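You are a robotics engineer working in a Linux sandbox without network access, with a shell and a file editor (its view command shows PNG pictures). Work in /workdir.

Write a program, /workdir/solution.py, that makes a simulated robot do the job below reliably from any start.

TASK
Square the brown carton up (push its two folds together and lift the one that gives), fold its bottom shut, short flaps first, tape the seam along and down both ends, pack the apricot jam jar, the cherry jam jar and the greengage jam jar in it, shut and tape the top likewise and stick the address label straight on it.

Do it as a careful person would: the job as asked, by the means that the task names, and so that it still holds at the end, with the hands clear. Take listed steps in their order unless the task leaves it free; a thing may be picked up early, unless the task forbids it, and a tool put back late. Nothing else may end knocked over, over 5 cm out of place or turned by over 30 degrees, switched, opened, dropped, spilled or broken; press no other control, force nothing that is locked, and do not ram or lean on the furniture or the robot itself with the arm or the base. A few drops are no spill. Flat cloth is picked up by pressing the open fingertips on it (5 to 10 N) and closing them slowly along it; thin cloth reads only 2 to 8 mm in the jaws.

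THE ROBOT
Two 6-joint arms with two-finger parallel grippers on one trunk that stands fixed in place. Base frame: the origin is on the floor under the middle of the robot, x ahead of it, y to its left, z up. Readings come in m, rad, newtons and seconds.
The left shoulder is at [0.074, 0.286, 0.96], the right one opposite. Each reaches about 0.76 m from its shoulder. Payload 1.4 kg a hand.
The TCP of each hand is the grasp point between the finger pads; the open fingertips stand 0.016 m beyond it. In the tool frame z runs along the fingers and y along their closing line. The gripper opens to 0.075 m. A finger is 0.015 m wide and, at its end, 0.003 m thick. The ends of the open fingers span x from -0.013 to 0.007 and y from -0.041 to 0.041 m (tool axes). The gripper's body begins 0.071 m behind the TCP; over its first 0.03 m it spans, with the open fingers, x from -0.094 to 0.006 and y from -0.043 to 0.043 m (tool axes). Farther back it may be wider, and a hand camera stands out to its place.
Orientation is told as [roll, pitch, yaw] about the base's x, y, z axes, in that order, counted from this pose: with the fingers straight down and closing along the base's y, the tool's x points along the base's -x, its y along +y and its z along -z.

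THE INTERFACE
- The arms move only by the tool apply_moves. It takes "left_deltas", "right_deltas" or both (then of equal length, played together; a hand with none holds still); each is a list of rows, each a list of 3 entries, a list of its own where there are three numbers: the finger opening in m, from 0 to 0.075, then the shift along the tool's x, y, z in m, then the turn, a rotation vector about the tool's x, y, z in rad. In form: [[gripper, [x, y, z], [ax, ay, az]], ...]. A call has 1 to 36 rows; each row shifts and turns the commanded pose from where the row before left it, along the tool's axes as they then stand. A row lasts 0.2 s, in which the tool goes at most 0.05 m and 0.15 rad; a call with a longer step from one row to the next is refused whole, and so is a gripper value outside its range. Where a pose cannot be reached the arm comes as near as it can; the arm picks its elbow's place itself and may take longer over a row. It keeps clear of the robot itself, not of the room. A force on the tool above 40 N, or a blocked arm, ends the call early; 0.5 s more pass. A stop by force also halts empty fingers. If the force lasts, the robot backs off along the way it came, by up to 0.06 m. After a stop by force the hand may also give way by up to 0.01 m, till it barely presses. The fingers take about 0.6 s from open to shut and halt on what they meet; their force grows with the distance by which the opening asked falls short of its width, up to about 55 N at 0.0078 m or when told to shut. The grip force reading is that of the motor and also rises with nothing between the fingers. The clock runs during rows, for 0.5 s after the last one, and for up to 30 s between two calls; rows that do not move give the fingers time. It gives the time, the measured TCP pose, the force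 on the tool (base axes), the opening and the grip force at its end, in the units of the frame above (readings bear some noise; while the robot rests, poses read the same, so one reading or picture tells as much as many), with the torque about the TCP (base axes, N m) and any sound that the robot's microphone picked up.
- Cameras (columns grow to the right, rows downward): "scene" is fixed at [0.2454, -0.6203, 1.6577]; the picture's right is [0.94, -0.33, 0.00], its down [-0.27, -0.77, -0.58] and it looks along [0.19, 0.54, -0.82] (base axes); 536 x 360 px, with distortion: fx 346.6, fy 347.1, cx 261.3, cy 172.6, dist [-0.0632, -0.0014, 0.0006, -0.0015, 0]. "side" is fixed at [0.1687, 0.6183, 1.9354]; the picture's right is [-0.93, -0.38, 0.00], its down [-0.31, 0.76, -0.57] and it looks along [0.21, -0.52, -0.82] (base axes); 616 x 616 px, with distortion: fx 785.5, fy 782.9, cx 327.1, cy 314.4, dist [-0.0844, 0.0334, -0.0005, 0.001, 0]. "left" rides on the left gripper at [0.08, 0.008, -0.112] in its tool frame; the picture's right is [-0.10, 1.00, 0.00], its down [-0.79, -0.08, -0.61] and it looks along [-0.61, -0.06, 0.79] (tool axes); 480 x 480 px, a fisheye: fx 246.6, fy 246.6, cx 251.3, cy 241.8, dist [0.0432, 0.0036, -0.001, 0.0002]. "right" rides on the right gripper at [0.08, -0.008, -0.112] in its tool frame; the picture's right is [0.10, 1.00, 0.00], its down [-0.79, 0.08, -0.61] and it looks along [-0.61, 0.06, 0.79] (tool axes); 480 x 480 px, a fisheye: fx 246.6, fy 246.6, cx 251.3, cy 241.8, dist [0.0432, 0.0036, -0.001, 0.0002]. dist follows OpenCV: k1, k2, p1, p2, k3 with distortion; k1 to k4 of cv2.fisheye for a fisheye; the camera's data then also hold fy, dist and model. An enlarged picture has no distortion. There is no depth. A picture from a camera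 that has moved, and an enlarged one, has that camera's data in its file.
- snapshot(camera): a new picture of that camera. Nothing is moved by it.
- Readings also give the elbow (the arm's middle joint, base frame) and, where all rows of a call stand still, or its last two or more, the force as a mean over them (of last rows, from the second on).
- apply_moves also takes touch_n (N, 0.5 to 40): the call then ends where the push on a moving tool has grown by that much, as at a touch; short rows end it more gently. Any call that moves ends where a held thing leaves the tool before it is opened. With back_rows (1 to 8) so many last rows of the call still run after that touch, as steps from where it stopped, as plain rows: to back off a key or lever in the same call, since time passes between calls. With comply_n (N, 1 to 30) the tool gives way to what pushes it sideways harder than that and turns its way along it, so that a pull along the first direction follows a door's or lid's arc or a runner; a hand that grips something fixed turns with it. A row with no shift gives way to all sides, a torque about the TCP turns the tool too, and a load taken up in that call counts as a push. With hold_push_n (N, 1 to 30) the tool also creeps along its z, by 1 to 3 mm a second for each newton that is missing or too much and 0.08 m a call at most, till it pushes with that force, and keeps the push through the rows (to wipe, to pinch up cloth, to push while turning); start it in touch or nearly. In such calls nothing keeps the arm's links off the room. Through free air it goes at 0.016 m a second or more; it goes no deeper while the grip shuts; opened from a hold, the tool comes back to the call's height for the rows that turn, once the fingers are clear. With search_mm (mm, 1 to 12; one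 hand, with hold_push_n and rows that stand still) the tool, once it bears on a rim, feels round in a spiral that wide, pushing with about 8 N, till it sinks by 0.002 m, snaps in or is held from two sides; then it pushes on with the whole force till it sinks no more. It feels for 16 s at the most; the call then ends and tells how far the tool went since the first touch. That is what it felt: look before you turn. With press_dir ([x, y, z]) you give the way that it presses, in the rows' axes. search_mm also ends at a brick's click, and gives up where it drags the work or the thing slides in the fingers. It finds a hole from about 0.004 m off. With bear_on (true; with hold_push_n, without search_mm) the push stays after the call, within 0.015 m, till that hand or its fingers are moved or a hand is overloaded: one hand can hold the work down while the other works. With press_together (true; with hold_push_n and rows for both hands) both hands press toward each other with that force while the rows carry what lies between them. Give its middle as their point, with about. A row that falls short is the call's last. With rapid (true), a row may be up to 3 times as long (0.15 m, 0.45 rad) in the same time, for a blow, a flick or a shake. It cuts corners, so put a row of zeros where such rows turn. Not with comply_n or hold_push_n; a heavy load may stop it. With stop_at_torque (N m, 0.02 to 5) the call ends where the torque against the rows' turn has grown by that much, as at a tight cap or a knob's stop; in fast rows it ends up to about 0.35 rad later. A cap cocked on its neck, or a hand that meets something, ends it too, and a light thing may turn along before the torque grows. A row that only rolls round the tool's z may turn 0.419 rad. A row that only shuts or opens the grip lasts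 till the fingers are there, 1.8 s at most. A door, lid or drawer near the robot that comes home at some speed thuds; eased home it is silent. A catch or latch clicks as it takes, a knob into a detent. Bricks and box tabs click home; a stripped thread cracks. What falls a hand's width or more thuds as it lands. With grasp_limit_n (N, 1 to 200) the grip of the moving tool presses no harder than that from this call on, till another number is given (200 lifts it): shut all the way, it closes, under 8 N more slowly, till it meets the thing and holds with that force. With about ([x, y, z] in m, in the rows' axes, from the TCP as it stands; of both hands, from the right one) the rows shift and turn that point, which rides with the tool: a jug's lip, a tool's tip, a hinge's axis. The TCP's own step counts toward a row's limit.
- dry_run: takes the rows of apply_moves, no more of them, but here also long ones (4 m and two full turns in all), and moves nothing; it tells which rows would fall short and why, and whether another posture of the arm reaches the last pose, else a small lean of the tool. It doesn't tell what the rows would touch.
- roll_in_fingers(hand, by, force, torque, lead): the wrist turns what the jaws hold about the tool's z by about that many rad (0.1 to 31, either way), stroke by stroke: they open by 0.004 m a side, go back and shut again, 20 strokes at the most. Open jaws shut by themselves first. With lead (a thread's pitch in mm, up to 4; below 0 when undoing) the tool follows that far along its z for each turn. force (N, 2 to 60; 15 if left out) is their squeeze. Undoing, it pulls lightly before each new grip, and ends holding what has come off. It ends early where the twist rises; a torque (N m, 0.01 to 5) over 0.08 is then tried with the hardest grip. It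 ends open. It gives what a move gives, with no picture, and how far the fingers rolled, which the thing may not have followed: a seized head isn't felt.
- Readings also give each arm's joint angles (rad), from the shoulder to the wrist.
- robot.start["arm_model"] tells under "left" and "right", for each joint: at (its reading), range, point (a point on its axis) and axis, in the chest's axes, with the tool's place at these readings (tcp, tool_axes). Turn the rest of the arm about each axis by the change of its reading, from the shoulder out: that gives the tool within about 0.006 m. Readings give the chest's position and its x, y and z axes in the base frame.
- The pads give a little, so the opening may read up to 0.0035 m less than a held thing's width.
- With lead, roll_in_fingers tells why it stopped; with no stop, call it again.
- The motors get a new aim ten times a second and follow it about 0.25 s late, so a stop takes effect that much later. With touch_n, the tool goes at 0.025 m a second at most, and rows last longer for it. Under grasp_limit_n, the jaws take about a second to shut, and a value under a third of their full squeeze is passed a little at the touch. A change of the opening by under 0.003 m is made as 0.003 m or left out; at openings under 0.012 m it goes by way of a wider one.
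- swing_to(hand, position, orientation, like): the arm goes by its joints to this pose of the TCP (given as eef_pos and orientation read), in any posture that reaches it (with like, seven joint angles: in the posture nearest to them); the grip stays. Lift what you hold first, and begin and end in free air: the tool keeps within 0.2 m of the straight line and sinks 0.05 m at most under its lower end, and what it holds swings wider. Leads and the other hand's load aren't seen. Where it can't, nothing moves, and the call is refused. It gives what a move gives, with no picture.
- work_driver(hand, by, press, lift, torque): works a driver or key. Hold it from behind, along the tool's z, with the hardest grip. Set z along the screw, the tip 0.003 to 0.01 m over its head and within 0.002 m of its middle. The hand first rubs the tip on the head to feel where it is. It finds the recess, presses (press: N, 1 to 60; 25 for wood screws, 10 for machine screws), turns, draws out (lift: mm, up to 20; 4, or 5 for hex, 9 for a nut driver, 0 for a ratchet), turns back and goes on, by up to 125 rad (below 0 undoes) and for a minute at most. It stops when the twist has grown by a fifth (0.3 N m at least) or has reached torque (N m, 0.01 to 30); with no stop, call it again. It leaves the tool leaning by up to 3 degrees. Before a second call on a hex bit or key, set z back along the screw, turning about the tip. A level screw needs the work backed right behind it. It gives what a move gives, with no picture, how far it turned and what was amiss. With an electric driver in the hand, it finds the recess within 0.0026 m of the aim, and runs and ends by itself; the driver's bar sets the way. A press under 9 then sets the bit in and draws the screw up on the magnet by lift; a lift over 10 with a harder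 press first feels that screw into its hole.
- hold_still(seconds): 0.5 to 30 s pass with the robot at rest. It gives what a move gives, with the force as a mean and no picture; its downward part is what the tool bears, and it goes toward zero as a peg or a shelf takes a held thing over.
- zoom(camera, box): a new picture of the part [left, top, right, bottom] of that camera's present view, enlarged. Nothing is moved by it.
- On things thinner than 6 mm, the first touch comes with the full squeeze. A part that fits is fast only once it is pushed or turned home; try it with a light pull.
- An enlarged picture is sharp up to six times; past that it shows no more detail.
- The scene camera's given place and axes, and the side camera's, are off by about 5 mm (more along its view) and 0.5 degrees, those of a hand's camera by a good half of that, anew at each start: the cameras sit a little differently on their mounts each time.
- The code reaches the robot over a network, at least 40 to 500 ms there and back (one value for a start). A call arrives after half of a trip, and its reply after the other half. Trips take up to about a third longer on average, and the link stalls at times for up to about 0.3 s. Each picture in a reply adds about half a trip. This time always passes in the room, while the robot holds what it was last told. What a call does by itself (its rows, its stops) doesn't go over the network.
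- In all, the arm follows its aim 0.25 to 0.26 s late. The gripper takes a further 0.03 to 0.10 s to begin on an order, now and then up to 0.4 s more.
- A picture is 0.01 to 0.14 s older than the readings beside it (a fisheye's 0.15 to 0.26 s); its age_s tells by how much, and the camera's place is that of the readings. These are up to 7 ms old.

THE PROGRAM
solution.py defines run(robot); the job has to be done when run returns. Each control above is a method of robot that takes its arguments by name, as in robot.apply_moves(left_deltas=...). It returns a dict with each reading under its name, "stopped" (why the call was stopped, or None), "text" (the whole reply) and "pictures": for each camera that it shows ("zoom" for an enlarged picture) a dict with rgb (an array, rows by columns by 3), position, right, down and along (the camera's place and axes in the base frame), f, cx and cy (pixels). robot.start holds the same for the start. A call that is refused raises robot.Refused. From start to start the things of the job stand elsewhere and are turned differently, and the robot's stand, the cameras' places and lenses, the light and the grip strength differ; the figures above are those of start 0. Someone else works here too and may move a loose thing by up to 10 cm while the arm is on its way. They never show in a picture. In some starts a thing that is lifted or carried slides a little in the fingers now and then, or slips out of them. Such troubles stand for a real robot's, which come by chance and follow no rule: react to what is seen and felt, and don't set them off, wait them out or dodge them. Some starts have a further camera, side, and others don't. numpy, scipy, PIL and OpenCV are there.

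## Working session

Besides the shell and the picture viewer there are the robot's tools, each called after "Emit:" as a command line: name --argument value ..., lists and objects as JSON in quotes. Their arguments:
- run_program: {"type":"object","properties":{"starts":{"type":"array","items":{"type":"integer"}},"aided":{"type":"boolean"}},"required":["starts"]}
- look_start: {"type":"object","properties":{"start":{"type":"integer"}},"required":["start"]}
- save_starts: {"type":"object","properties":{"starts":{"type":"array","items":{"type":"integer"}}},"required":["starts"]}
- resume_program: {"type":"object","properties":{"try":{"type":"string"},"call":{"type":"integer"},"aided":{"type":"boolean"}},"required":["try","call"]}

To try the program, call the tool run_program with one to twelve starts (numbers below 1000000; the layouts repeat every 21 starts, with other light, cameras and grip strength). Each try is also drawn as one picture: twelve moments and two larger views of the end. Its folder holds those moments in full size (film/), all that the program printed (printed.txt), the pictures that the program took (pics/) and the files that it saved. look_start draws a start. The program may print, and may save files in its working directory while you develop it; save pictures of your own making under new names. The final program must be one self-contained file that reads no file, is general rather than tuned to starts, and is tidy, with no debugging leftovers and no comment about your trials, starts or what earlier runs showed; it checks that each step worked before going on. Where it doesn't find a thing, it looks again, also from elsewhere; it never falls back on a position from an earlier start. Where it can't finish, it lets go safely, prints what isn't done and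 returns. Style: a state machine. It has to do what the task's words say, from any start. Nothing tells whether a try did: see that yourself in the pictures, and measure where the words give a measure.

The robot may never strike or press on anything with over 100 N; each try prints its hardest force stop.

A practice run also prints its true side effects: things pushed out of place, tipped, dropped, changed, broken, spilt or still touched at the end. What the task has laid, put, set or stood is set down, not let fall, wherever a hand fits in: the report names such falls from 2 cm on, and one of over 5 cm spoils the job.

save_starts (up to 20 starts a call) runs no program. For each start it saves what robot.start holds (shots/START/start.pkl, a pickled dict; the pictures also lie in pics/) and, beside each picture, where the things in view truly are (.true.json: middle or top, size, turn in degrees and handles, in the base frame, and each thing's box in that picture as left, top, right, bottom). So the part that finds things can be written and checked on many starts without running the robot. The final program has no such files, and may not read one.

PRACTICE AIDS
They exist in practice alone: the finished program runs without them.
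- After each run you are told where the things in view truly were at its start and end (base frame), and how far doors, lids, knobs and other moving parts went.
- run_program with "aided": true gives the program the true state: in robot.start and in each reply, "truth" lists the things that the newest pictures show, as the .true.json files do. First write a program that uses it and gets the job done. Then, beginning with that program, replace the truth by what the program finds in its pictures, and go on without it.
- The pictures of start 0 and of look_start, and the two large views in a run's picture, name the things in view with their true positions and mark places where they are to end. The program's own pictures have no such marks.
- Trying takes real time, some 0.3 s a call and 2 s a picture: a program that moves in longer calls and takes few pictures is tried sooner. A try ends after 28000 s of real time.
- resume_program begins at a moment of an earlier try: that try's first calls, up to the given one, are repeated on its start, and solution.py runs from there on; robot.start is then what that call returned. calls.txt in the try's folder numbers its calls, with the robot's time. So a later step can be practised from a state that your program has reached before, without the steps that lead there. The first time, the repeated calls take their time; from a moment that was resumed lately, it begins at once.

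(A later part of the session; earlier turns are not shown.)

Emit:
run_program --starts '[0,1,3,5,8,12,17,19]' --aided true

```text
start 0: the program ran to its end; ended at 216 s after 125 calls; force stops 2, the hardest at 40 N; side effects: none; picture: runs/092_start0/film.png
truly, at the start (base frame, m): brown carton middle [0.526, 0.044, 0.742], turned -85.0 degrees; apricot jam jar middle [0.411, -0.336, 0.782], turned -78.0 degrees; brown carton inside top [0.484, 0.04, 0.819], turned -85.0 degrees; cherry jam jar middle [0.433, -0.443, 0.782], turned -78.0 degrees; greengage jam jar middle [0.505, -0.372, 0.782], turned -78.0 degrees; address label middle [0.41, 0.26, 0.815], turned -100.0 degrees; brown carton left bottom flap middle [0.441, 0.066, 0.749], turned to 0.0 degrees (shut 90.0, open 0.0); brown carton front bottom flap middle [0.44, 0.036, 0.742], turned to 0.0 degrees (shut 90.0, open 0.0); label feeder middle [0.436, 0.255, 0.777], turned -100.0 degrees; jam board middle [0.461, -0.381, 0.746], turned -78.0 degrees; brown carton back bottom flap middle [0.454, -0.113, 0.751], turned to 0.0 degrees (shut 90.0, open 0.0); brown carton left wall middle [0.523, 0.074, 0.749], turned to 2.0 degrees (shut 90.0, open 0.0); brown carton right bottom flap middle [0.46, -0.143, 0.744], turned to -0.0 degrees (shut 90.0, open 0.0); brown carton back wall middle [0.54, -0.106, 0.751], turned to 178.0 degrees (shut 90.0, open 0.0); brown carton left top flap middle [0.605, 0.081, 0.749], turned to 0.0 degrees (shut 90.0, open 0.0); brown carton front top flap middle [0.612, 0.052, 0.742], turned to 0.0 degrees (shut 90.0, open 0.0)
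truly, at the end (base frame, m): brown carton middle [0.532, 0.016, 0.742], turned -71.0 degrees; apricot jam jar middle [0.411, -0.336, 0.782], turned -78.0 degrees; brown carton inside top [0.492, 0.002, 0.819], turned -71.0 degrees; cherry jam jar middle [0.433, -0.443, 0.782], turned -78.0 degrees; greengage jam jar middle [0.505, -0.372, 0.782], turned -78.0 degrees; address label middle [0.41, 0.26, 0.815], turned -100.0 degrees; jam board middle [0.461, -0.381, 0.746], turned -78.0 degrees; label feeder middle [0.436, 0.255, 0.777], turned -100.0 degrees
truly, parts that move: brown carton left bottom flap turns from 90 (shut) to 0 (open) degrees: 0 at the start, 0 to 0 on the way, 0 at the end; brown carton front bottom flap turns from 90 (shut) to 0 (open) degrees: 0 at the start, 0 to 0 on the way, 0 at the end; brown carton back bottom flap turns from 90 (shut) to 0 (open) degrees: 0 at the start, -0.3 to 0.6 on the way, 0.5 at the end; brown carton left wall turns from 90 (shut) to 0 (open) degrees: 2 at the start, 2 to 2 on the way, 2 at the end; brown carton right bottom flap turns from 90 (shut) to 0 (open) degrees: -0 at the start, -0.1 to -0 on the way, -0.1 at the end; brown carton back wall turns from 90 (shut) to 0 (open) degrees: 178 at the start, 178 to 178 on the way, 178 at the end; brown carton left top flap turns from 90 (shut) to 0 (open) degrees: 0 at the start, 0 to 0.4 on the way, 0.4 at the end; brown carton front top flap turns from 90 (shut) to 0 (open) degrees: 0 at the start, -0.1 to 0.1 on the way, 0 at the end
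TROUBLE pry 124 could not open the flat carton
wall 370 s

start 1: the program ran to its end; ended at 328 s after 171 calls; force stops 0; side effects: parcel is still touched; parcel left bottom is still touched; parcel front bottom is still touched; parcel gun is still touched; picture: runs/092_start1/film.png
truly, at the start (base frame, m): brown carton middle [0.502, 0.131, 0.742], turned -94.0 degrees; apricot jam jar middle [0.5, -0.219, 0.782], turned 177.0 degrees; brown carton inside top [0.46, 0.134, 0.818], turned -94.0 degrees; cherry jam jar middle [0.39, -0.214, 0.782], turned 177.0 degrees; greengage jam jar middle [0.441, -0.302, 0.782], turned 177.0 degrees; address label middle [0.413, 0.355, 0.815], turned -121.0 degrees; brown carton back bottom flap middle [0.405, -0.012, 0.751], turned to 0.0 degrees (shut 90.0, open 0.0); brown carton back wall middle [0.491, -0.019, 0.751], turned to 178.0 degrees (shut 90.0, open 0.0); jam board middle [0.443, -0.257, 0.746], turned 177.0 degrees; label feeder middle [0.435, 0.342, 0.777], turned -121.0 degrees; brown carton front bottom flap middle [0.416, 0.137, 0.742], turned to 0.0 degrees (shut 90.0, open 0.0); brown carton back top flap middle [0.577, -0.025, 0.751], turned to 0.0 degrees (shut 90.0, open 0.0); brown carton left bottom flap middle [0.422, 0.167, 0.748], turned to 0.0 degrees (shut 90.0, open 0.0); brown carton left wall middle [0.505, 0.161, 0.748], turned to 2.0 degrees (shut 90.0, open 0.0); brown carton front top flap middle [0.588, 0.124, 0.742], turned to 0.0 degrees (shut 90.0, open 0.0); brown carton left top flap middle [0.587, 0.155, 0.748], turned to 0.0 degrees (shut 90.0, open 0.0)
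truly, at the end (base frame, m): brown carton middle [0.42, -0.021, 0.864], turned -37.0 degrees; apricot jam jar middle [0.5, -0.219, 0.782], turned 177.0 degrees; brown carton inside top [0.466, 0.04, 0.906], turned -37.0 degrees; cherry jam jar middle [0.39, -0.214, 0.782], turned 177.0 degrees; greengage jam jar middle [0.441, -0.302, 0.782], turned 177.0 degrees; address label middle [0.413, 0.355, 0.815], turned -121.0 degrees; brown carton left bottom flap middle [0.411, 0.082, 0.911], turned to 85.1 degrees (shut 90.0, open 0.0); red tape gun middle [0.603, -0.096, 1.025], turned 175.0 degrees; brown carton left wall middle [0.381, 0.105, 0.864], turned to 89.8 degrees (shut 90.0, open 0.0); brown carton front bottom flap middle [0.432, -0.004, 0.944], turned to 32.9 degrees (shut 90.0, open 0.0); brown carton back bottom flap middle [0.5, 0.086, 0.945], turned to 30.9 degrees (shut 90.0, open 0.0); brown carton left top flap middle [0.379, 0.106, 0.781], turned to -3.3 degrees (shut 90.0, open 0.0); brown carton right bottom flap middle [0.521, -0.001, 0.912], turned to 84.9 degrees (shut 90.0, open 0.0); brown carton back wall middle [0.512, 0.102, 0.864], turned to 90.2 degrees (shut 90.0, open 0.0); brown carton front top flap middle [0.419, -0.022, 0.778], turned to -3.0 degrees (shut 90.0, open 0.0); brown carton right wall middle [0.551, -0.024, 0.864], turned to 89.8 degrees (shut 90.0, open 0.0)
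truly, parts that move: brown carton back bottom flap turns from 90 (shut) to 0 (open) degrees: 0 at the start, -12.5 to 72.2 on the way, 30.9 at the end; brown carton back wall turns from 90 (shut) to 0 (open) degrees: 178 at the start, 45 to 178 on the way, 90.2 at the end; brown carton front bottom flap turns from 90 (shut) to 0 (open) degrees: 0 at the start, -0.6 to 70.9 on the way, 32.9 at the end; brown carton back top flap turns from 90 (shut) to 0 (open) degrees: 0 at the start, -2.3 to 3.3 on the way, 0.5 at the end; brown carton left bottom flap turns from 90 (shut) to 0 (open) degrees: 0 at the start, 0 to 100.4 on the way, 85.1 at the end; brown carton left wall turns from 90 (shut) to 0 (open) degrees: 2 at the start, 2 to 135 on the way, 89.8 at the end; brown carton front top flap turns from 90 (shut) to 0 (open) degrees: 0 at the start, -3 to 7 on the way, -3 at the end; brown carton left top flap turns from 90 (shut) to 0 (open) degrees: 0 at the start, -3.3 to 0.4 on the way, -3.3 at the end
TROUBLE tape 170 the gun lays no tape
wall 614 s

start 3: the program ran to its end; ended at 622 s after 313 calls; force stops 1, the hardest at 40 N; side effects: parcel right top is still touched; parcel back top is still touched; parcel front top is still touched; picture: runs/092_start3/film.png
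truly, at the start (base frame, m): brown carton middle [0.45, 0.075, 0.742], turned -90.0 degrees; apricot jam jar middle [0.346, -0.297, 0.782], turned -89.0 degrees; brown carton inside top [0.408, 0.075, 0.818], turned -90.0 degrees; cherry jam jar middle [0.348, -0.407, 0.782], turned -89.0 degrees; greengage jam jar middle [0.432, -0.351, 0.782], turned -89.0 degrees; address label middle [0.348, 0.296, 0.815], turned -113.0 degrees; jam board middle [0.387, -0.351, 0.746], turned -89.0 degrees; brown carton front bottom flap middle [0.364, 0.075, 0.742], turned to 0.0 degrees (shut 90.0, open 0.0); brown carton left bottom flap middle [0.368, 0.105, 0.748], turned to 0.0 degrees (shut 90.0, open 0.0); brown carton back bottom flap middle [0.364, -0.075, 0.751], turned to 0.0 degrees (shut 90.0, open 0.0); brown carton right bottom flap middle [0.368, -0.105, 0.744], turned to -0.0 degrees (shut 90.0, open 0.0); brown carton left wall middle [0.45, 0.105, 0.748], turned to 2.0 degrees (shut 90.0, open 0.0); brown carton back wall middle [0.45, -0.075, 0.751], turned to 178.0 degrees (shut 90.0, open 0.0); label feeder middle [0.372, 0.285, 0.777], turned -113.0 degrees; brown carton left top flap middle [0.533, 0.105, 0.748], turned to 0.0 degrees (shut 90.0, open 0.0); brown carton back top flap middle [0.537, -0.075, 0.751], turned to 0.0 degrees (shut 90.0, open 0.0)
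truly, at the end (base frame, m): brown carton middle [0.365, 0.012, 0.79], turned 112.0 degrees; apricot jam jar middle [0.465, -0.006, 0.777], turned 112.0 degrees; brown carton inside top [0.436, 0.041, 0.748], turned 112.0 degrees; cherry jam jar middle [0.443, 0.048, 0.773], turned 112.0 degrees; greengage jam jar middle [0.413, 0.11, 0.777], turned -69.0 degrees; address label middle [0.348, 0.296, 0.815], turned -113.0 degrees; brown carton right top flap middle [0.398, 0.135, 0.872], turned to 8.3 degrees (shut 90.0, open 0.0); brown carton front top flap middle [0.364, 0.012, 0.876], turned to -1.1 degrees (shut 90.0, open 0.0); brown carton left top flap middle [0.48, -0.066, 0.871], turned to -13.7 degrees (shut 90.0, open 0.0); brown carton left wall middle [0.477, -0.057, 0.79], turned to 89.8 degrees (shut 90.0, open 0.0); brown carton left bottom flap middle [0.462, -0.022, 0.745], turned to 89.7 degrees (shut 90.0, open 0.0); brown carton front bottom flap middle [0.4, 0.027, 0.742], turned to 90.0 degrees (shut 90.0, open 0.0); brown carton back top flap middle [0.508, 0.071, 0.876], turned to -1.8 degrees (shut 90.0, open 0.0); brown carton back wall middle [0.507, 0.071, 0.79], turned to 90.2 degrees (shut 90.0, open 0.0); brown carton right wall middle [0.396, 0.14, 0.79], turned to 89.8 degrees (shut 90.0, open 0.0); brown carton back bottom flap middle [0.472, 0.056, 0.742], turned to 90.0 degrees (shut 90.0, open 0.0)
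truly, parts that move: brown carton front bottom flap turns from 90 (shut) to 0 (open) degrees: 0 at the start, -1.9 to 90.3 on the way, 90 at the end; brown carton left bottom flap turns from 90 (shut) to 0 (open) degrees: 0 at the start, 0 to 100.8 on the way, 89.7 at the end; brown carton back bottom flap turns from 90 (shut) to 0 (open) degrees: 0 at the start, -21.3 to 90.3 on the way, 90 at the end; brown carton right bottom flap turns from 90 (shut) to 0 (open) degrees: -0 at the start, -0.1 to 108.1 on the way, 89.7 at the end; brown carton left wall turns from 90 (shut) to 0 (open) degrees: 2 at the start, 2 to 134.1 on the way, 89.8 at the end; brown carton back wall turns from 90 (shut) to 0 (open) degrees: 178 at the start, 45.9 to 178 on the way, 90.2 at the end; brown carton left top flap turns from 90 (shut) to 0 (open) degrees: 0 at the start, -36 to 0.5 on the way, -13.7 at the end; brown carton back top flap turns from 90 (shut) to 0 (open) degrees: 0 at the start, -2 to 4.2 on the way, -1.8 at the end
TROUBLE fold_long 312 missed the long flap
wall 1161 s

start 5: the program ran to its end; ended at 146 s after 82 calls; force stops 0; side effects: parcel left bottom is still touched; parcel right bottom is still touched; parcel front bottom is still touched; picture: runs/092_start5/film.png
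truly, at the start (base frame, m): apricot jam jar middle [0.476, -0.195, 0.782], turned -136.0 degrees; brown carton inside top [0.467, 0.19, 0.818], turned -82.0 degrees; cherry jam jar middle [0.397, -0.271, 0.782], turned -136.0 degrees; greengage jam jar middle [0.495, -0.295, 0.782], turned -136.0 degrees; address label middle [0.376, 0.398, 0.815], turned -95.0 degrees; label feeder middle [0.402, 0.396, 0.777], turned -95.0 degrees; brown carton right bottom flap middle [0.452, 0.006, 0.744], turned to -0.0 degrees (shut 90.0, open 0.0); brown carton back bottom flap middle [0.444, 0.036, 0.751], turned to 0.0 degrees (shut 90.0, open 0.0); jam board middle [0.464, -0.262, 0.746], turned -136.0 degrees; brown carton right wall middle [0.534, 0.018, 0.744], turned to 2.0 degrees (shut 90.0, open 0.0); brown carton back wall middle [0.53, 0.048, 0.751], turned to 178.0 degrees (shut 90.0, open 0.0); brown carton left bottom flap middle [0.423, 0.214, 0.748], turned to 0.0 degrees (shut 90.0, open 0.0); brown carton front bottom flap middle [0.423, 0.184, 0.742], turned to 0.0 degrees (shut 90.0, open 0.0); brown carton right top flap middle [0.616, 0.03, 0.744], turned to -0.0 degrees (shut 90.0, open 0.0); brown carton back top flap middle [0.615, 0.06, 0.751], turned to 0.0 degrees (shut 90.0, open 0.0); brown carton left wall middle [0.504, 0.226, 0.748], turned to 2.0 degrees (shut 90.0, open 0.0)
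truly, at the end (base frame, m): brown carton middle [0.312, 0.09, 0.866], turned -64.0 degrees; apricot jam jar middle [0.476, -0.195, 0.782], turned -137.0 degrees; cherry jam jar middle [0.397, -0.271, 0.782], turned -136.0 degrees; greengage jam jar middle [0.495, -0.295, 0.782], turned -136.0 degrees; address label middle [0.376, 0.398, 0.815], turned -95.0 degrees; brown carton right bottom flap middle [0.429, 0.025, 0.946], turned to -0.8 degrees (shut 90.0, open 0.0); brown carton left bottom flap middle [0.35, 0.188, 0.93], turned to 61.6 degrees (shut 90.0, open 0.0); brown carton right wall middle [0.428, 0.027, 0.864], turned to 89.6 degrees (shut 90.0, open 0.0); brown carton back bottom flap middle [0.452, 0.155, 0.952], turned to -1.5 degrees (shut 90.0, open 0.0); brown carton left wall middle [0.335, 0.219, 0.868], turned to 89.6 degrees (shut 90.0, open 0.0); brown carton back wall middle [0.451, 0.156, 0.866], turned to 90.4 degrees (shut 90.0, open 0.0); brown carton right top flap middle [0.427, 0.029, 0.781], turned to 1.0 degrees (shut 90.0, open 0.0); brown carton front bottom flap middle [0.311, 0.087, 0.952], turned to -2.7 degrees (shut 90.0, open 0.0); brown carton left top flap middle [0.334, 0.221, 0.785], turned to -1.3 degrees (shut 90.0, open 0.0); brown carton back top flap middle [0.45, 0.157, 0.78], turned to 0.7 degrees (shut 90.0, open 0.0); brown carton front top flap middle [0.315, 0.093, 0.78], turned to 5.8 degrees (shut 90.0, open 0.0)
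truly, parts that move: brown carton right bottom flap turns from 90 (shut) to 0 (open) degrees: -0 at the start, -10.1 to 11.5 on the way, -0.8 at the end; brown carton back bottom flap turns from 90 (shut) to 0 (open) degrees: 0 at the start, -9.2 to 2.3 on the way, -1.5 at the end; brown carton right wall turns from 90 (shut) to 0 (open) degrees: 2 at the start, 2 to 135 on the way, 89.6 at the end; brown carton back wall turns from 90 (shut) to 0 (open) degrees: 178 at the start, 45 to 178 on the way, 90.4 at the end; brown carton left bottom flap turns from 90 (shut) to 0 (open) degrees: 0 at the start, 0 to 79.6 on the way, 61.6 at the end; brown carton front bottom flap turns from 90 (shut) to 0 (open) degrees: 0 at the start, -3 to 3.5 on the way, -2.7 at the end; brown carton right top flap turns from 90 (shut) to 0 (open) degrees: -0 at the start, -0 to 1.5 on the way, 1 at the end; brown carton back top flap turns from 90 (shut) to 0 (open) degrees: 0 at the start, -1.1 to 4.8 on the way, 0.7 at the end
TROUBLE fold_long 81 missed the long flap
wall 269 s

start 8: the program ran to its end; ended at 183 s after 99 calls; force stops 0; side effects: none; picture: runs/092_start8/film.png
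truly, at the start (base frame, m): brown carton middle [0.455, 0.186, 0.742], turned -99.0 degrees; apricot jam jar middle [0.41, -0.33, 0.782], turned 95.0 degrees; brown carton inside top [0.414, 0.193, 0.818], turned -99.0 degrees; cherry jam jar middle [0.4, -0.221, 0.782], turned 95.0 degrees; greengage jam jar middle [0.32, -0.283, 0.782], turned 95.0 degrees; address label middle [0.402, 0.434, 0.815], turned -117.0 degrees; brown carton right bottom flap middle [0.347, 0.021, 0.744], turned to -0.0 degrees (shut 90.0, open 0.0); jam board middle [0.365, -0.279, 0.746], turned 95.0 degrees; brown carton back bottom flap middle [0.348, 0.051, 0.751], turned to 0.0 degrees (shut 90.0, open 0.0); brown carton back wall middle [0.433, 0.038, 0.751], turned to 178.0 degrees (shut 90.0, open 0.0); brown carton front bottom flap middle [0.37, 0.199, 0.742], turned to 0.0 degrees (shut 90.0, open 0.0); brown carton left bottom flap middle [0.378, 0.228, 0.748], turned to 0.0 degrees (shut 90.0, open 0.0); brown carton left wall middle [0.46, 0.216, 0.748], turned to 2.0 degrees (shut 90.0, open 0.0); brown carton back top flap middle [0.518, 0.025, 0.751], turned to 0.0 degrees (shut 90.0, open 0.0); brown carton left top flap middle [0.541, 0.204, 0.748], turned to 0.0 degrees (shut 90.0, open 0.0); brown carton front top flap middle [0.541, 0.173, 0.742], turned to 0.0 degrees (shut 90.0, open 0.0)
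truly, at the end (base frame, m): brown carton middle [0.484, 0.14, 0.742], turned -40.0 degrees; apricot jam jar middle [0.41, -0.33, 0.782], turned 95.0 degrees; brown carton inside top [0.457, 0.109, 0.819], turned -40.0 degrees; cherry jam jar middle [0.4, -0.221, 0.782], turned 95.0 degrees; greengage jam jar middle [0.32, -0.283, 0.782], turned 95.0 degrees; address label middle [0.402, 0.434, 0.815], turned -117.0 degrees; brown carton back bottom flap middle [0.438, 0.069, 0.903], turned to -9.3 degrees (shut 90.0, open 0.0); brown carton left bottom flap middle [0.386, 0.135, 0.818], turned to 52.8 degrees (shut 90.0, open 0.0); brown carton back wall middle [0.493, 0.135, 0.896], turned to 94.1 degrees (shut 90.0, open 0.0); brown carton left wall middle [0.406, 0.206, 0.819], turned to 85.9 degrees (shut 90.0, open 0.0); brown carton back top flap middle [0.548, 0.201, 0.895], turned to -1.1 degrees (shut 90.0, open 0.0); brown carton left top flap middle [0.458, 0.27, 0.818], turned to -0.5 degrees (shut 90.0, open 0.0); brown carton right bottom flap middle [0.505, 0.044, 0.822], turned to 63.3 degrees (shut 90.0, open 0.0); brown carton front bottom flap middle [0.428, 0.074, 0.742], turned to -1.3 degrees (shut 90.0, open 0.0); brown carton right wall middle [0.57, 0.069, 0.819], turned to 85.9 degrees (shut 90.0, open 0.0); brown carton front top flap middle [0.539, 0.207, 0.742], turned to 1.3 degrees (shut 90.0, open 0.0)
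truly, parts that move: brown carton right bottom flap turns from 90 (shut) to 0 (open) degrees: -0 at the start, -0.1 to 107.9 on the way, 63.3 at the end; brown carton back bottom flap turns from 90 (shut) to 0 (open) degrees: 0 at the start, -24.6 to 8.4 on the way, -9.3 at the end; brown carton back wall turns from 90 (shut) to 0 (open) degrees: 178 at the start, 45 to 178 on the way, 94.1 at the end; brown carton front bottom flap turns from 90 (shut) to 0 (open) degrees: 0 at the start, -6 to 0 on the way, -1.3 at the end; brown carton left bottom flap turns from 90 (shut) to 0 (open) degrees: 0 at the start, 0 to 101.2 on the way, 52.8 at the end; brown carton left wall turns from 90 (shut) to 0 (open) degrees: 2 at the start, 2 to 135 on the way, 85.9 at the end; brown carton back top flap turns from 90 (shut) to 0 (open) degrees: 0 at the start, -2.2 to 0 on the way, -1.1 at the end; brown carton left top flap turns from 90 (shut) to 0 (open) degrees: 0 at the start, -2.8 to 1.3 on the way, -0.5 at the end
TROUBLE fold_long 98 missed the long flap
wall 342 s

start 12: the program ran to its end; ended at 156 s after 97 calls; force stops 0; side effects: none; picture: runs/092_start12/film.png
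truly, at the start (base frame, m): apricot jam jar middle [0.46, -0.424, 0.782], turned 51.0 degrees; brown carton inside top [0.419, 0.096, 0.818], turned -92.0 degrees; cherry jam jar middle [0.53, -0.339, 0.782], turned 51.0 degrees; greengage jam jar middle [0.429, -0.328, 0.782], turned 51.0 degrees; address label middle [0.385, 0.296, 0.815], turned -104.0 degrees; brown carton back bottom flap middle [0.368, -0.051, 0.751], turned to 0.0 degrees (shut 90.0, open 0.0); brown carton right wall middle [0.453, -0.085, 0.744], turned to 2.0 degrees (shut 90.0, open 0.0); label feeder middle [0.411, 0.29, 0.777], turned -104.0 degrees; brown carton back wall middle [0.455, -0.055, 0.751], turned to 178.0 degrees (shut 90.0, open 0.0); brown carton right top flap middle [0.536, -0.088, 0.744], turned to -0.0 degrees (shut 90.0, open 0.0); jam board middle [0.464, -0.356, 0.746], turned 51.0 degrees; brown carton back top flap middle [0.541, -0.058, 0.751], turned to 0.0 degrees (shut 90.0, open 0.0); brown carton front bottom flap middle [0.374, 0.098, 0.742], turned to 0.0 degrees (shut 90.0, open 0.0); brown carton left bottom flap middle [0.379, 0.128, 0.748], turned to 0.0 degrees (shut 90.0, open 0.0); brown carton left wall middle [0.462, 0.125, 0.748], turned to 2.0 degrees (shut 90.0, open 0.0); brown carton front top flap middle [0.547, 0.091, 0.742], turned to 0.0 degrees (shut 90.0, open 0.0)
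truly, at the end (base frame, m): brown carton middle [0.389, 0.016, 0.742], turned -34.0 degrees; apricot jam jar middle [0.46, -0.424, 0.782], turned 51.0 degrees; cherry jam jar middle [0.53, -0.339, 0.782], turned 51.0 degrees; greengage jam jar middle [0.429, -0.328, 0.782], turned 51.0 degrees; address label middle [0.385, 0.296, 0.815], turned -104.0 degrees; brown carton back bottom flap middle [0.348, -0.059, 0.902], turned to -10.0 degrees (shut 90.0, open 0.0); brown carton left bottom flap middle [0.292, 0.002, 0.817], turned to 54.3 degrees (shut 90.0, open 0.0); brown carton back wall middle [0.396, 0.012, 0.895], turned to 93.3 degrees (shut 90.0, open 0.0); brown carton left wall middle [0.304, 0.074, 0.819], turned to 86.7 degrees (shut 90.0, open 0.0); brown carton back top flap middle [0.445, 0.083, 0.895], turned to 0.8 degrees (shut 90.0, open 0.0); brown carton left top flap middle [0.351, 0.142, 0.819], turned to -0.5 degrees (shut 90.0, open 0.0); brown carton front bottom flap middle [0.34, -0.055, 0.742], turned to -0.2 degrees (shut 90.0, open 0.0); brown carton right bottom flap middle [0.423, -0.102, 0.819], turned to 25.5 degrees (shut 90.0, open 0.0); brown carton right wall middle [0.481, -0.047, 0.819], turned to 86.7 degrees (shut 90.0, open 0.0); brown carton front top flap middle [0.438, 0.087, 0.742], turned to 1.2 degrees (shut 90.0, open 0.0); brown carton right top flap middle [0.527, 0.022, 0.818], turned to 0.9 degrees (shut 90.0, open 0.0)
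truly, parts that move: brown carton back bottom flap turns from 90 (shut) to 0 (open) degrees: 0 at the start, -31 to 3.8 on the way, -10 at the end; brown carton right wall turns from 90 (shut) to 0 (open) degrees: 2 at the start, 2 to 134.3 on the way, 86.7 at the end; brown carton back wall turns from 90 (shut) to 0 (open) degrees: 178 at the start, 45.7 to 178 on the way, 93.3 at the end; brown carton right top flap turns from 90 (shut) to 0 (open) degrees: -0 at the start, -0 to 1.7 on the way, 0.9 at the end; brown carton back top flap turns from 90 (shut) to 0 (open) degrees: 0 at the start, -1.4 to 1.1 on the way, 0.8 at the end; brown carton front bottom flap turns from 90 (shut) to 0 (open) degrees: 0 at the start, -4.4 to 0 on the way, -0.2 at the end; brown carton left bottom flap turns from 90 (shut) to 0 (open) degrees: 0 at the start, 0 to 99.4 on the way, 54.3 at the end; brown carton left wall turns from 90 (shut) to 0 (open) degrees: 2 at the start, 2 to 134.3 on the way, 86.7 at the end
TROUBLE fold_long 96 missed the long flap
wall 326 s

start 17: the program ran to its end; ended at 179 s after 96 calls; force stops 0; side effects: none; picture: runs/092_start17/film.png
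truly, at the start (base frame, m): brown carton middle [0.485, 0.154, 0.742], turned -79.0 degrees; apricot jam jar middle [0.386, -0.253, 0.782], turned -92.0 degrees; brown carton inside top [0.443, 0.146, 0.818], turned -79.0 degrees; cherry jam jar middle [0.382, -0.362, 0.782], turned -92.0 degrees; greengage jam jar middle [0.469, -0.311, 0.782], turned -92.0 degrees; address label middle [0.383, 0.398, 0.815], turned -88.0 degrees; brown carton left bottom flap middle [0.398, 0.168, 0.748], turned to 0.0 degrees (shut 90.0, open 0.0); brown carton front bottom flap middle [0.4, 0.138, 0.742], turned to 0.0 degrees (shut 90.0, open 0.0); brown carton back bottom flap middle [0.428, -0.01, 0.751], turned to 0.0 degrees (shut 90.0, open 0.0); brown carton left wall middle [0.479, 0.183, 0.748], turned to 2.0 degrees (shut 90.0, open 0.0); jam board middle [0.424, -0.309, 0.746], turned -92.0 degrees; brown carton back wall middle [0.513, 0.007, 0.751], turned to 178.0 degrees (shut 90.0, open 0.0); label feeder middle [0.409, 0.399, 0.777], turned -88.0 degrees; brown carton left top flap middle [0.56, 0.199, 0.748], turned to 0.0 degrees (shut 90.0, open 0.0); brown carton front top flap middle [0.57, 0.17, 0.742], turned to 0.0 degrees (shut 90.0, open 0.0); brown carton back top flap middle [0.598, 0.023, 0.751], turned to 0.0 degrees (shut 90.0, open 0.0)
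truly, at the end (base frame, m): brown carton middle [0.432, 0.136, 0.743], turned -33.0 degrees; apricot jam jar middle [0.386, -0.253, 0.782], turned -92.0 degrees; brown carton inside top [0.41, 0.101, 0.82], turned -33.0 degrees; cherry jam jar middle [0.382, -0.362, 0.782], turned -92.0 degrees; greengage jam jar middle [0.469, -0.311, 0.782], turned -92.0 degrees; address label middle [0.383, 0.398, 0.815], turned -88.0 degrees; brown carton back bottom flap middle [0.41, 0.051, 0.901], turned to -8.7 degrees (shut 90.0, open 0.0); brown carton left bottom flap middle [0.326, 0.112, 0.817], turned to 26.4 degrees (shut 90.0, open 0.0); brown carton back wall middle [0.456, 0.123, 0.894], turned to 100.5 degrees (shut 90.0, open 0.0); brown carton left wall middle [0.354, 0.187, 0.819], turned to 79.5 degrees (shut 90.0, open 0.0); brown carton right bottom flap middle [0.474, 0.022, 0.824], turned to 38.7 degrees (shut 90.0, open 0.0); brown carton front bottom flap middle [0.385, 0.063, 0.743], turned to -2.5 degrees (shut 90.0, open 0.0); brown carton back top flap middle [0.503, 0.196, 0.892], turned to -0.3 degrees (shut 90.0, open 0.0); brown carton left top flap middle [0.4, 0.256, 0.817], turned to 1.0 degrees (shut 90.0, open 0.0); brown carton right wall middle [0.534, 0.071, 0.818], turned to 79.5 degrees (shut 90.0, open 0.0); brown carton front top flap middle [0.479, 0.208, 0.745], turned to 5.6 degrees (shut 90.0, open 0.0)
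truly, parts that move: brown carton left bottom flap turns from 90 (shut) to 0 (open) degrees: 0 at the start, 0 to 78.2 on the way, 26.4 at the end; brown carton front bottom flap turns from 90 (shut) to 0 (open) degrees: 0 at the start, -4 to 0 on the way, -2.5 at the end; brown carton back bottom flap turns from 90 (shut) to 0 (open) degrees: 0 at the start, -25 to 3 on the way, -8.7 at the end; brown carton left wall turns from 90 (shut) to 0 (open) degrees: 2 at the start, 2 to 135 on the way, 79.5 at the end; brown carton back wall turns from 90 (shut) to 0 (open) degrees: 178 at the start, 45 to 178 on the way, 100.5 at the end; brown carton left top flap turns from 90 (shut) to 0 (open) degrees: 0 at the start, -11.2 to 1.2 on the way, 1 at the end; brown carton front top flap turns from 90 (shut) to 0 (open) degrees: 0 at the start, -0.1 to 18 on the way, 5.6 at the end; brown carton back top flap turns from 90 (shut) to 0 (open) degrees: 0 at the start, -0.9 to 0.3 on the way, -0.3 at the end
TROUBLE fold_long 95 missed the long flap
wall 359 s

start 19: the program ran to its end; ended at 195 s after 95 calls; force stops 0; side effects: none; picture: runs/092_start19/film.png
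truly, at the start (base frame, m): brown carton middle [0.491, 0.055, 0.742], turned -90.0 degrees; apricot jam jar middle [0.346, -0.369, 0.782], turned -94.0 degrees; brown carton inside top [0.449, 0.055, 0.819], turned -90.0 degrees; cherry jam jar middle [0.338, -0.479, 0.782], turned -94.0 degrees; greengage jam jar middle [0.427, -0.43, 0.782], turned -94.0 degrees; address label middle [0.337, 0.248, 0.815], turned -97.0 degrees; brown carton left bottom flap middle [0.409, 0.085, 0.749], turned to 0.0 degrees (shut 90.0, open 0.0); brown carton front bottom flap middle [0.405, 0.055, 0.742], turned to 0.0 degrees (shut 90.0, open 0.0); label feeder middle [0.363, 0.245, 0.777], turned -97.0 degrees; brown carton back bottom flap middle [0.404, -0.095, 0.751], turned to 0.0 degrees (shut 90.0, open 0.0); brown carton left wall middle [0.491, 0.085, 0.749], turned to 2.0 degrees (shut 90.0, open 0.0); brown carton right bottom flap middle [0.408, -0.125, 0.744], turned to -0.0 degrees (shut 90.0, open 0.0); jam board middle [0.382, -0.427, 0.746], turned -94.0 degrees; brown carton back wall middle [0.49, -0.095, 0.751], turned to 178.0 degrees (shut 90.0, open 0.0); brown carton left top flap middle [0.573, 0.085, 0.749], turned to 0.0 degrees (shut 90.0, open 0.0); brown carton front top flap middle [0.577, 0.055, 0.742], turned to 0.0 degrees (shut 90.0, open 0.0)
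truly, at the end (base frame, m): brown carton middle [0.481, 0.084, 0.742], turned -36.0 degrees; apricot jam jar middle [0.346, -0.369, 0.782], turned -94.0 degrees; brown carton inside top [0.456, 0.05, 0.819], turned -36.0 degrees; cherry jam jar middle [0.338, -0.479, 0.782], turned -94.0 degrees; greengage jam jar middle [0.427, -0.43, 0.782], turned -94.0 degrees; address label middle [0.337, 0.248, 0.815], turned -97.0 degrees; brown carton back bottom flap middle [0.438, 0.011, 0.905], turned to -13.6 degrees (shut 90.0, open 0.0); brown carton left bottom flap middle [0.384, 0.072, 0.817], turned to 53.3 degrees (shut 90.0, open 0.0); brown carton back wall middle [0.488, 0.079, 0.895], turned to 93.4 degrees (shut 90.0, open 0.0); brown carton left wall middle [0.398, 0.145, 0.819], turned to 86.6 degrees (shut 90.0, open 0.0); brown carton right bottom flap middle [0.508, -0.01, 0.821], turned to 63.6 degrees (shut 90.0, open 0.0); brown carton front bottom flap middle [0.43, 0.014, 0.742], turned to -0.3 degrees (shut 90.0, open 0.0); brown carton back top flap middle [0.539, 0.149, 0.894], turned to 1.1 degrees (shut 90.0, open 0.0); brown carton left top flap middle [0.447, 0.211, 0.819], turned to 0.9 degrees (shut 90.0, open 0.0); label feeder middle [0.363, 0.245, 0.777], turned -97.0 degrees; brown carton right wall middle [0.571, 0.019, 0.819], turned to 86.6 degrees (shut 90.0, open 0.0)
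truly, parts that move: brown carton left bottom flap turns from 90 (shut) to 0 (open) degrees: 0 at the start, 0 to 99.8 on the way, 53.3 at the end; brown carton front bottom flap turns from 90 (shut) to 0 (open) degrees: 0 at the start, -3.9 to 0 on the way, -0.3 at the end; brown carton back bottom flap turns from 90 (shut) to 0 (open) degrees: 0 at the start, -32 to 14.6 on the way, -13.6 at the end; brown carton left wall turns from 90 (shut) to 0 (open) degrees: 2 at the start, 2 to 135 on the way, 86.6 at the end; brown carton right bottom flap turns from 90 (shut) to 0 (open) degrees: -0 at the start, -0.1 to 108.3 on the way, 63.6 at the end; brown carton back wall turns from 90 (shut) to 0 (open) degrees: 178 at the start, 45 to 178 on the way, 93.4 at the end; brown carton left top flap turns from 90 (shut) to 0 (open) degrees: 0 at the start, -2 to 2.7 on the way, 0.9 at the end; brown carton front top flap turns from 90 (shut) to 0 (open) degrees: 0 at the start, -0.1 to 10.2 on the way, 5.5 at the end
TROUBLE fold_long 94 missed the long flap
wall 397 s
```

```bash
cd /workdir; ls dev; wc -l dev/*.py
```

```text
ba0.py
ba1.py
ba2.py
ba3.py
bot0.py
col.py
dbg.py
dog.py
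e1.py
e2.py
e_door.py
e_gun.py
e_long.py
e_over.py
e_pinhook.py
e_short.py
e_stand.py
e_tape.py
e_wedge.py
job1.py
job2.py
job3.py
kin.py
main.py
mk.sh
mock.py
mont.py
motion.py
off.py
reg.py
see0.py
see1.py
shapes.py
top.py
    43 dev/ba0.py
    75 dev/ba1.py
     9 dev/ba2.py
    19 dev/ba3.py
    89 dev/bot0.py
    25 dev/col.py
   153 dev/dbg.py
    21 dev/dog.py
    19 dev/e1.py
    62 dev/e2.py
    29 dev/e_door.py
    19 dev/e_gun.py
    19 dev/e_long.py
    19 dev/e_over.py
    27 dev/e_pinhook.py
    18 dev/e_short.py
    36 dev/e_stand.py
    51 dev/e_tape.py
    26 dev/e_wedge.py
   175 dev/job1.py
   220 dev/job2.py
   182 dev/job3.py
   133 dev/kin.py
     4 dev/main.py
    77 dev/mock.py
    11 dev/mont.py
   197 dev/motion.py
    17 dev/off.py
    47 dev/reg.py
    80 dev/see0.py
   106 dev/see1.py
    60 dev/shapes.py
     1 dev/top.py
  2069 total
```

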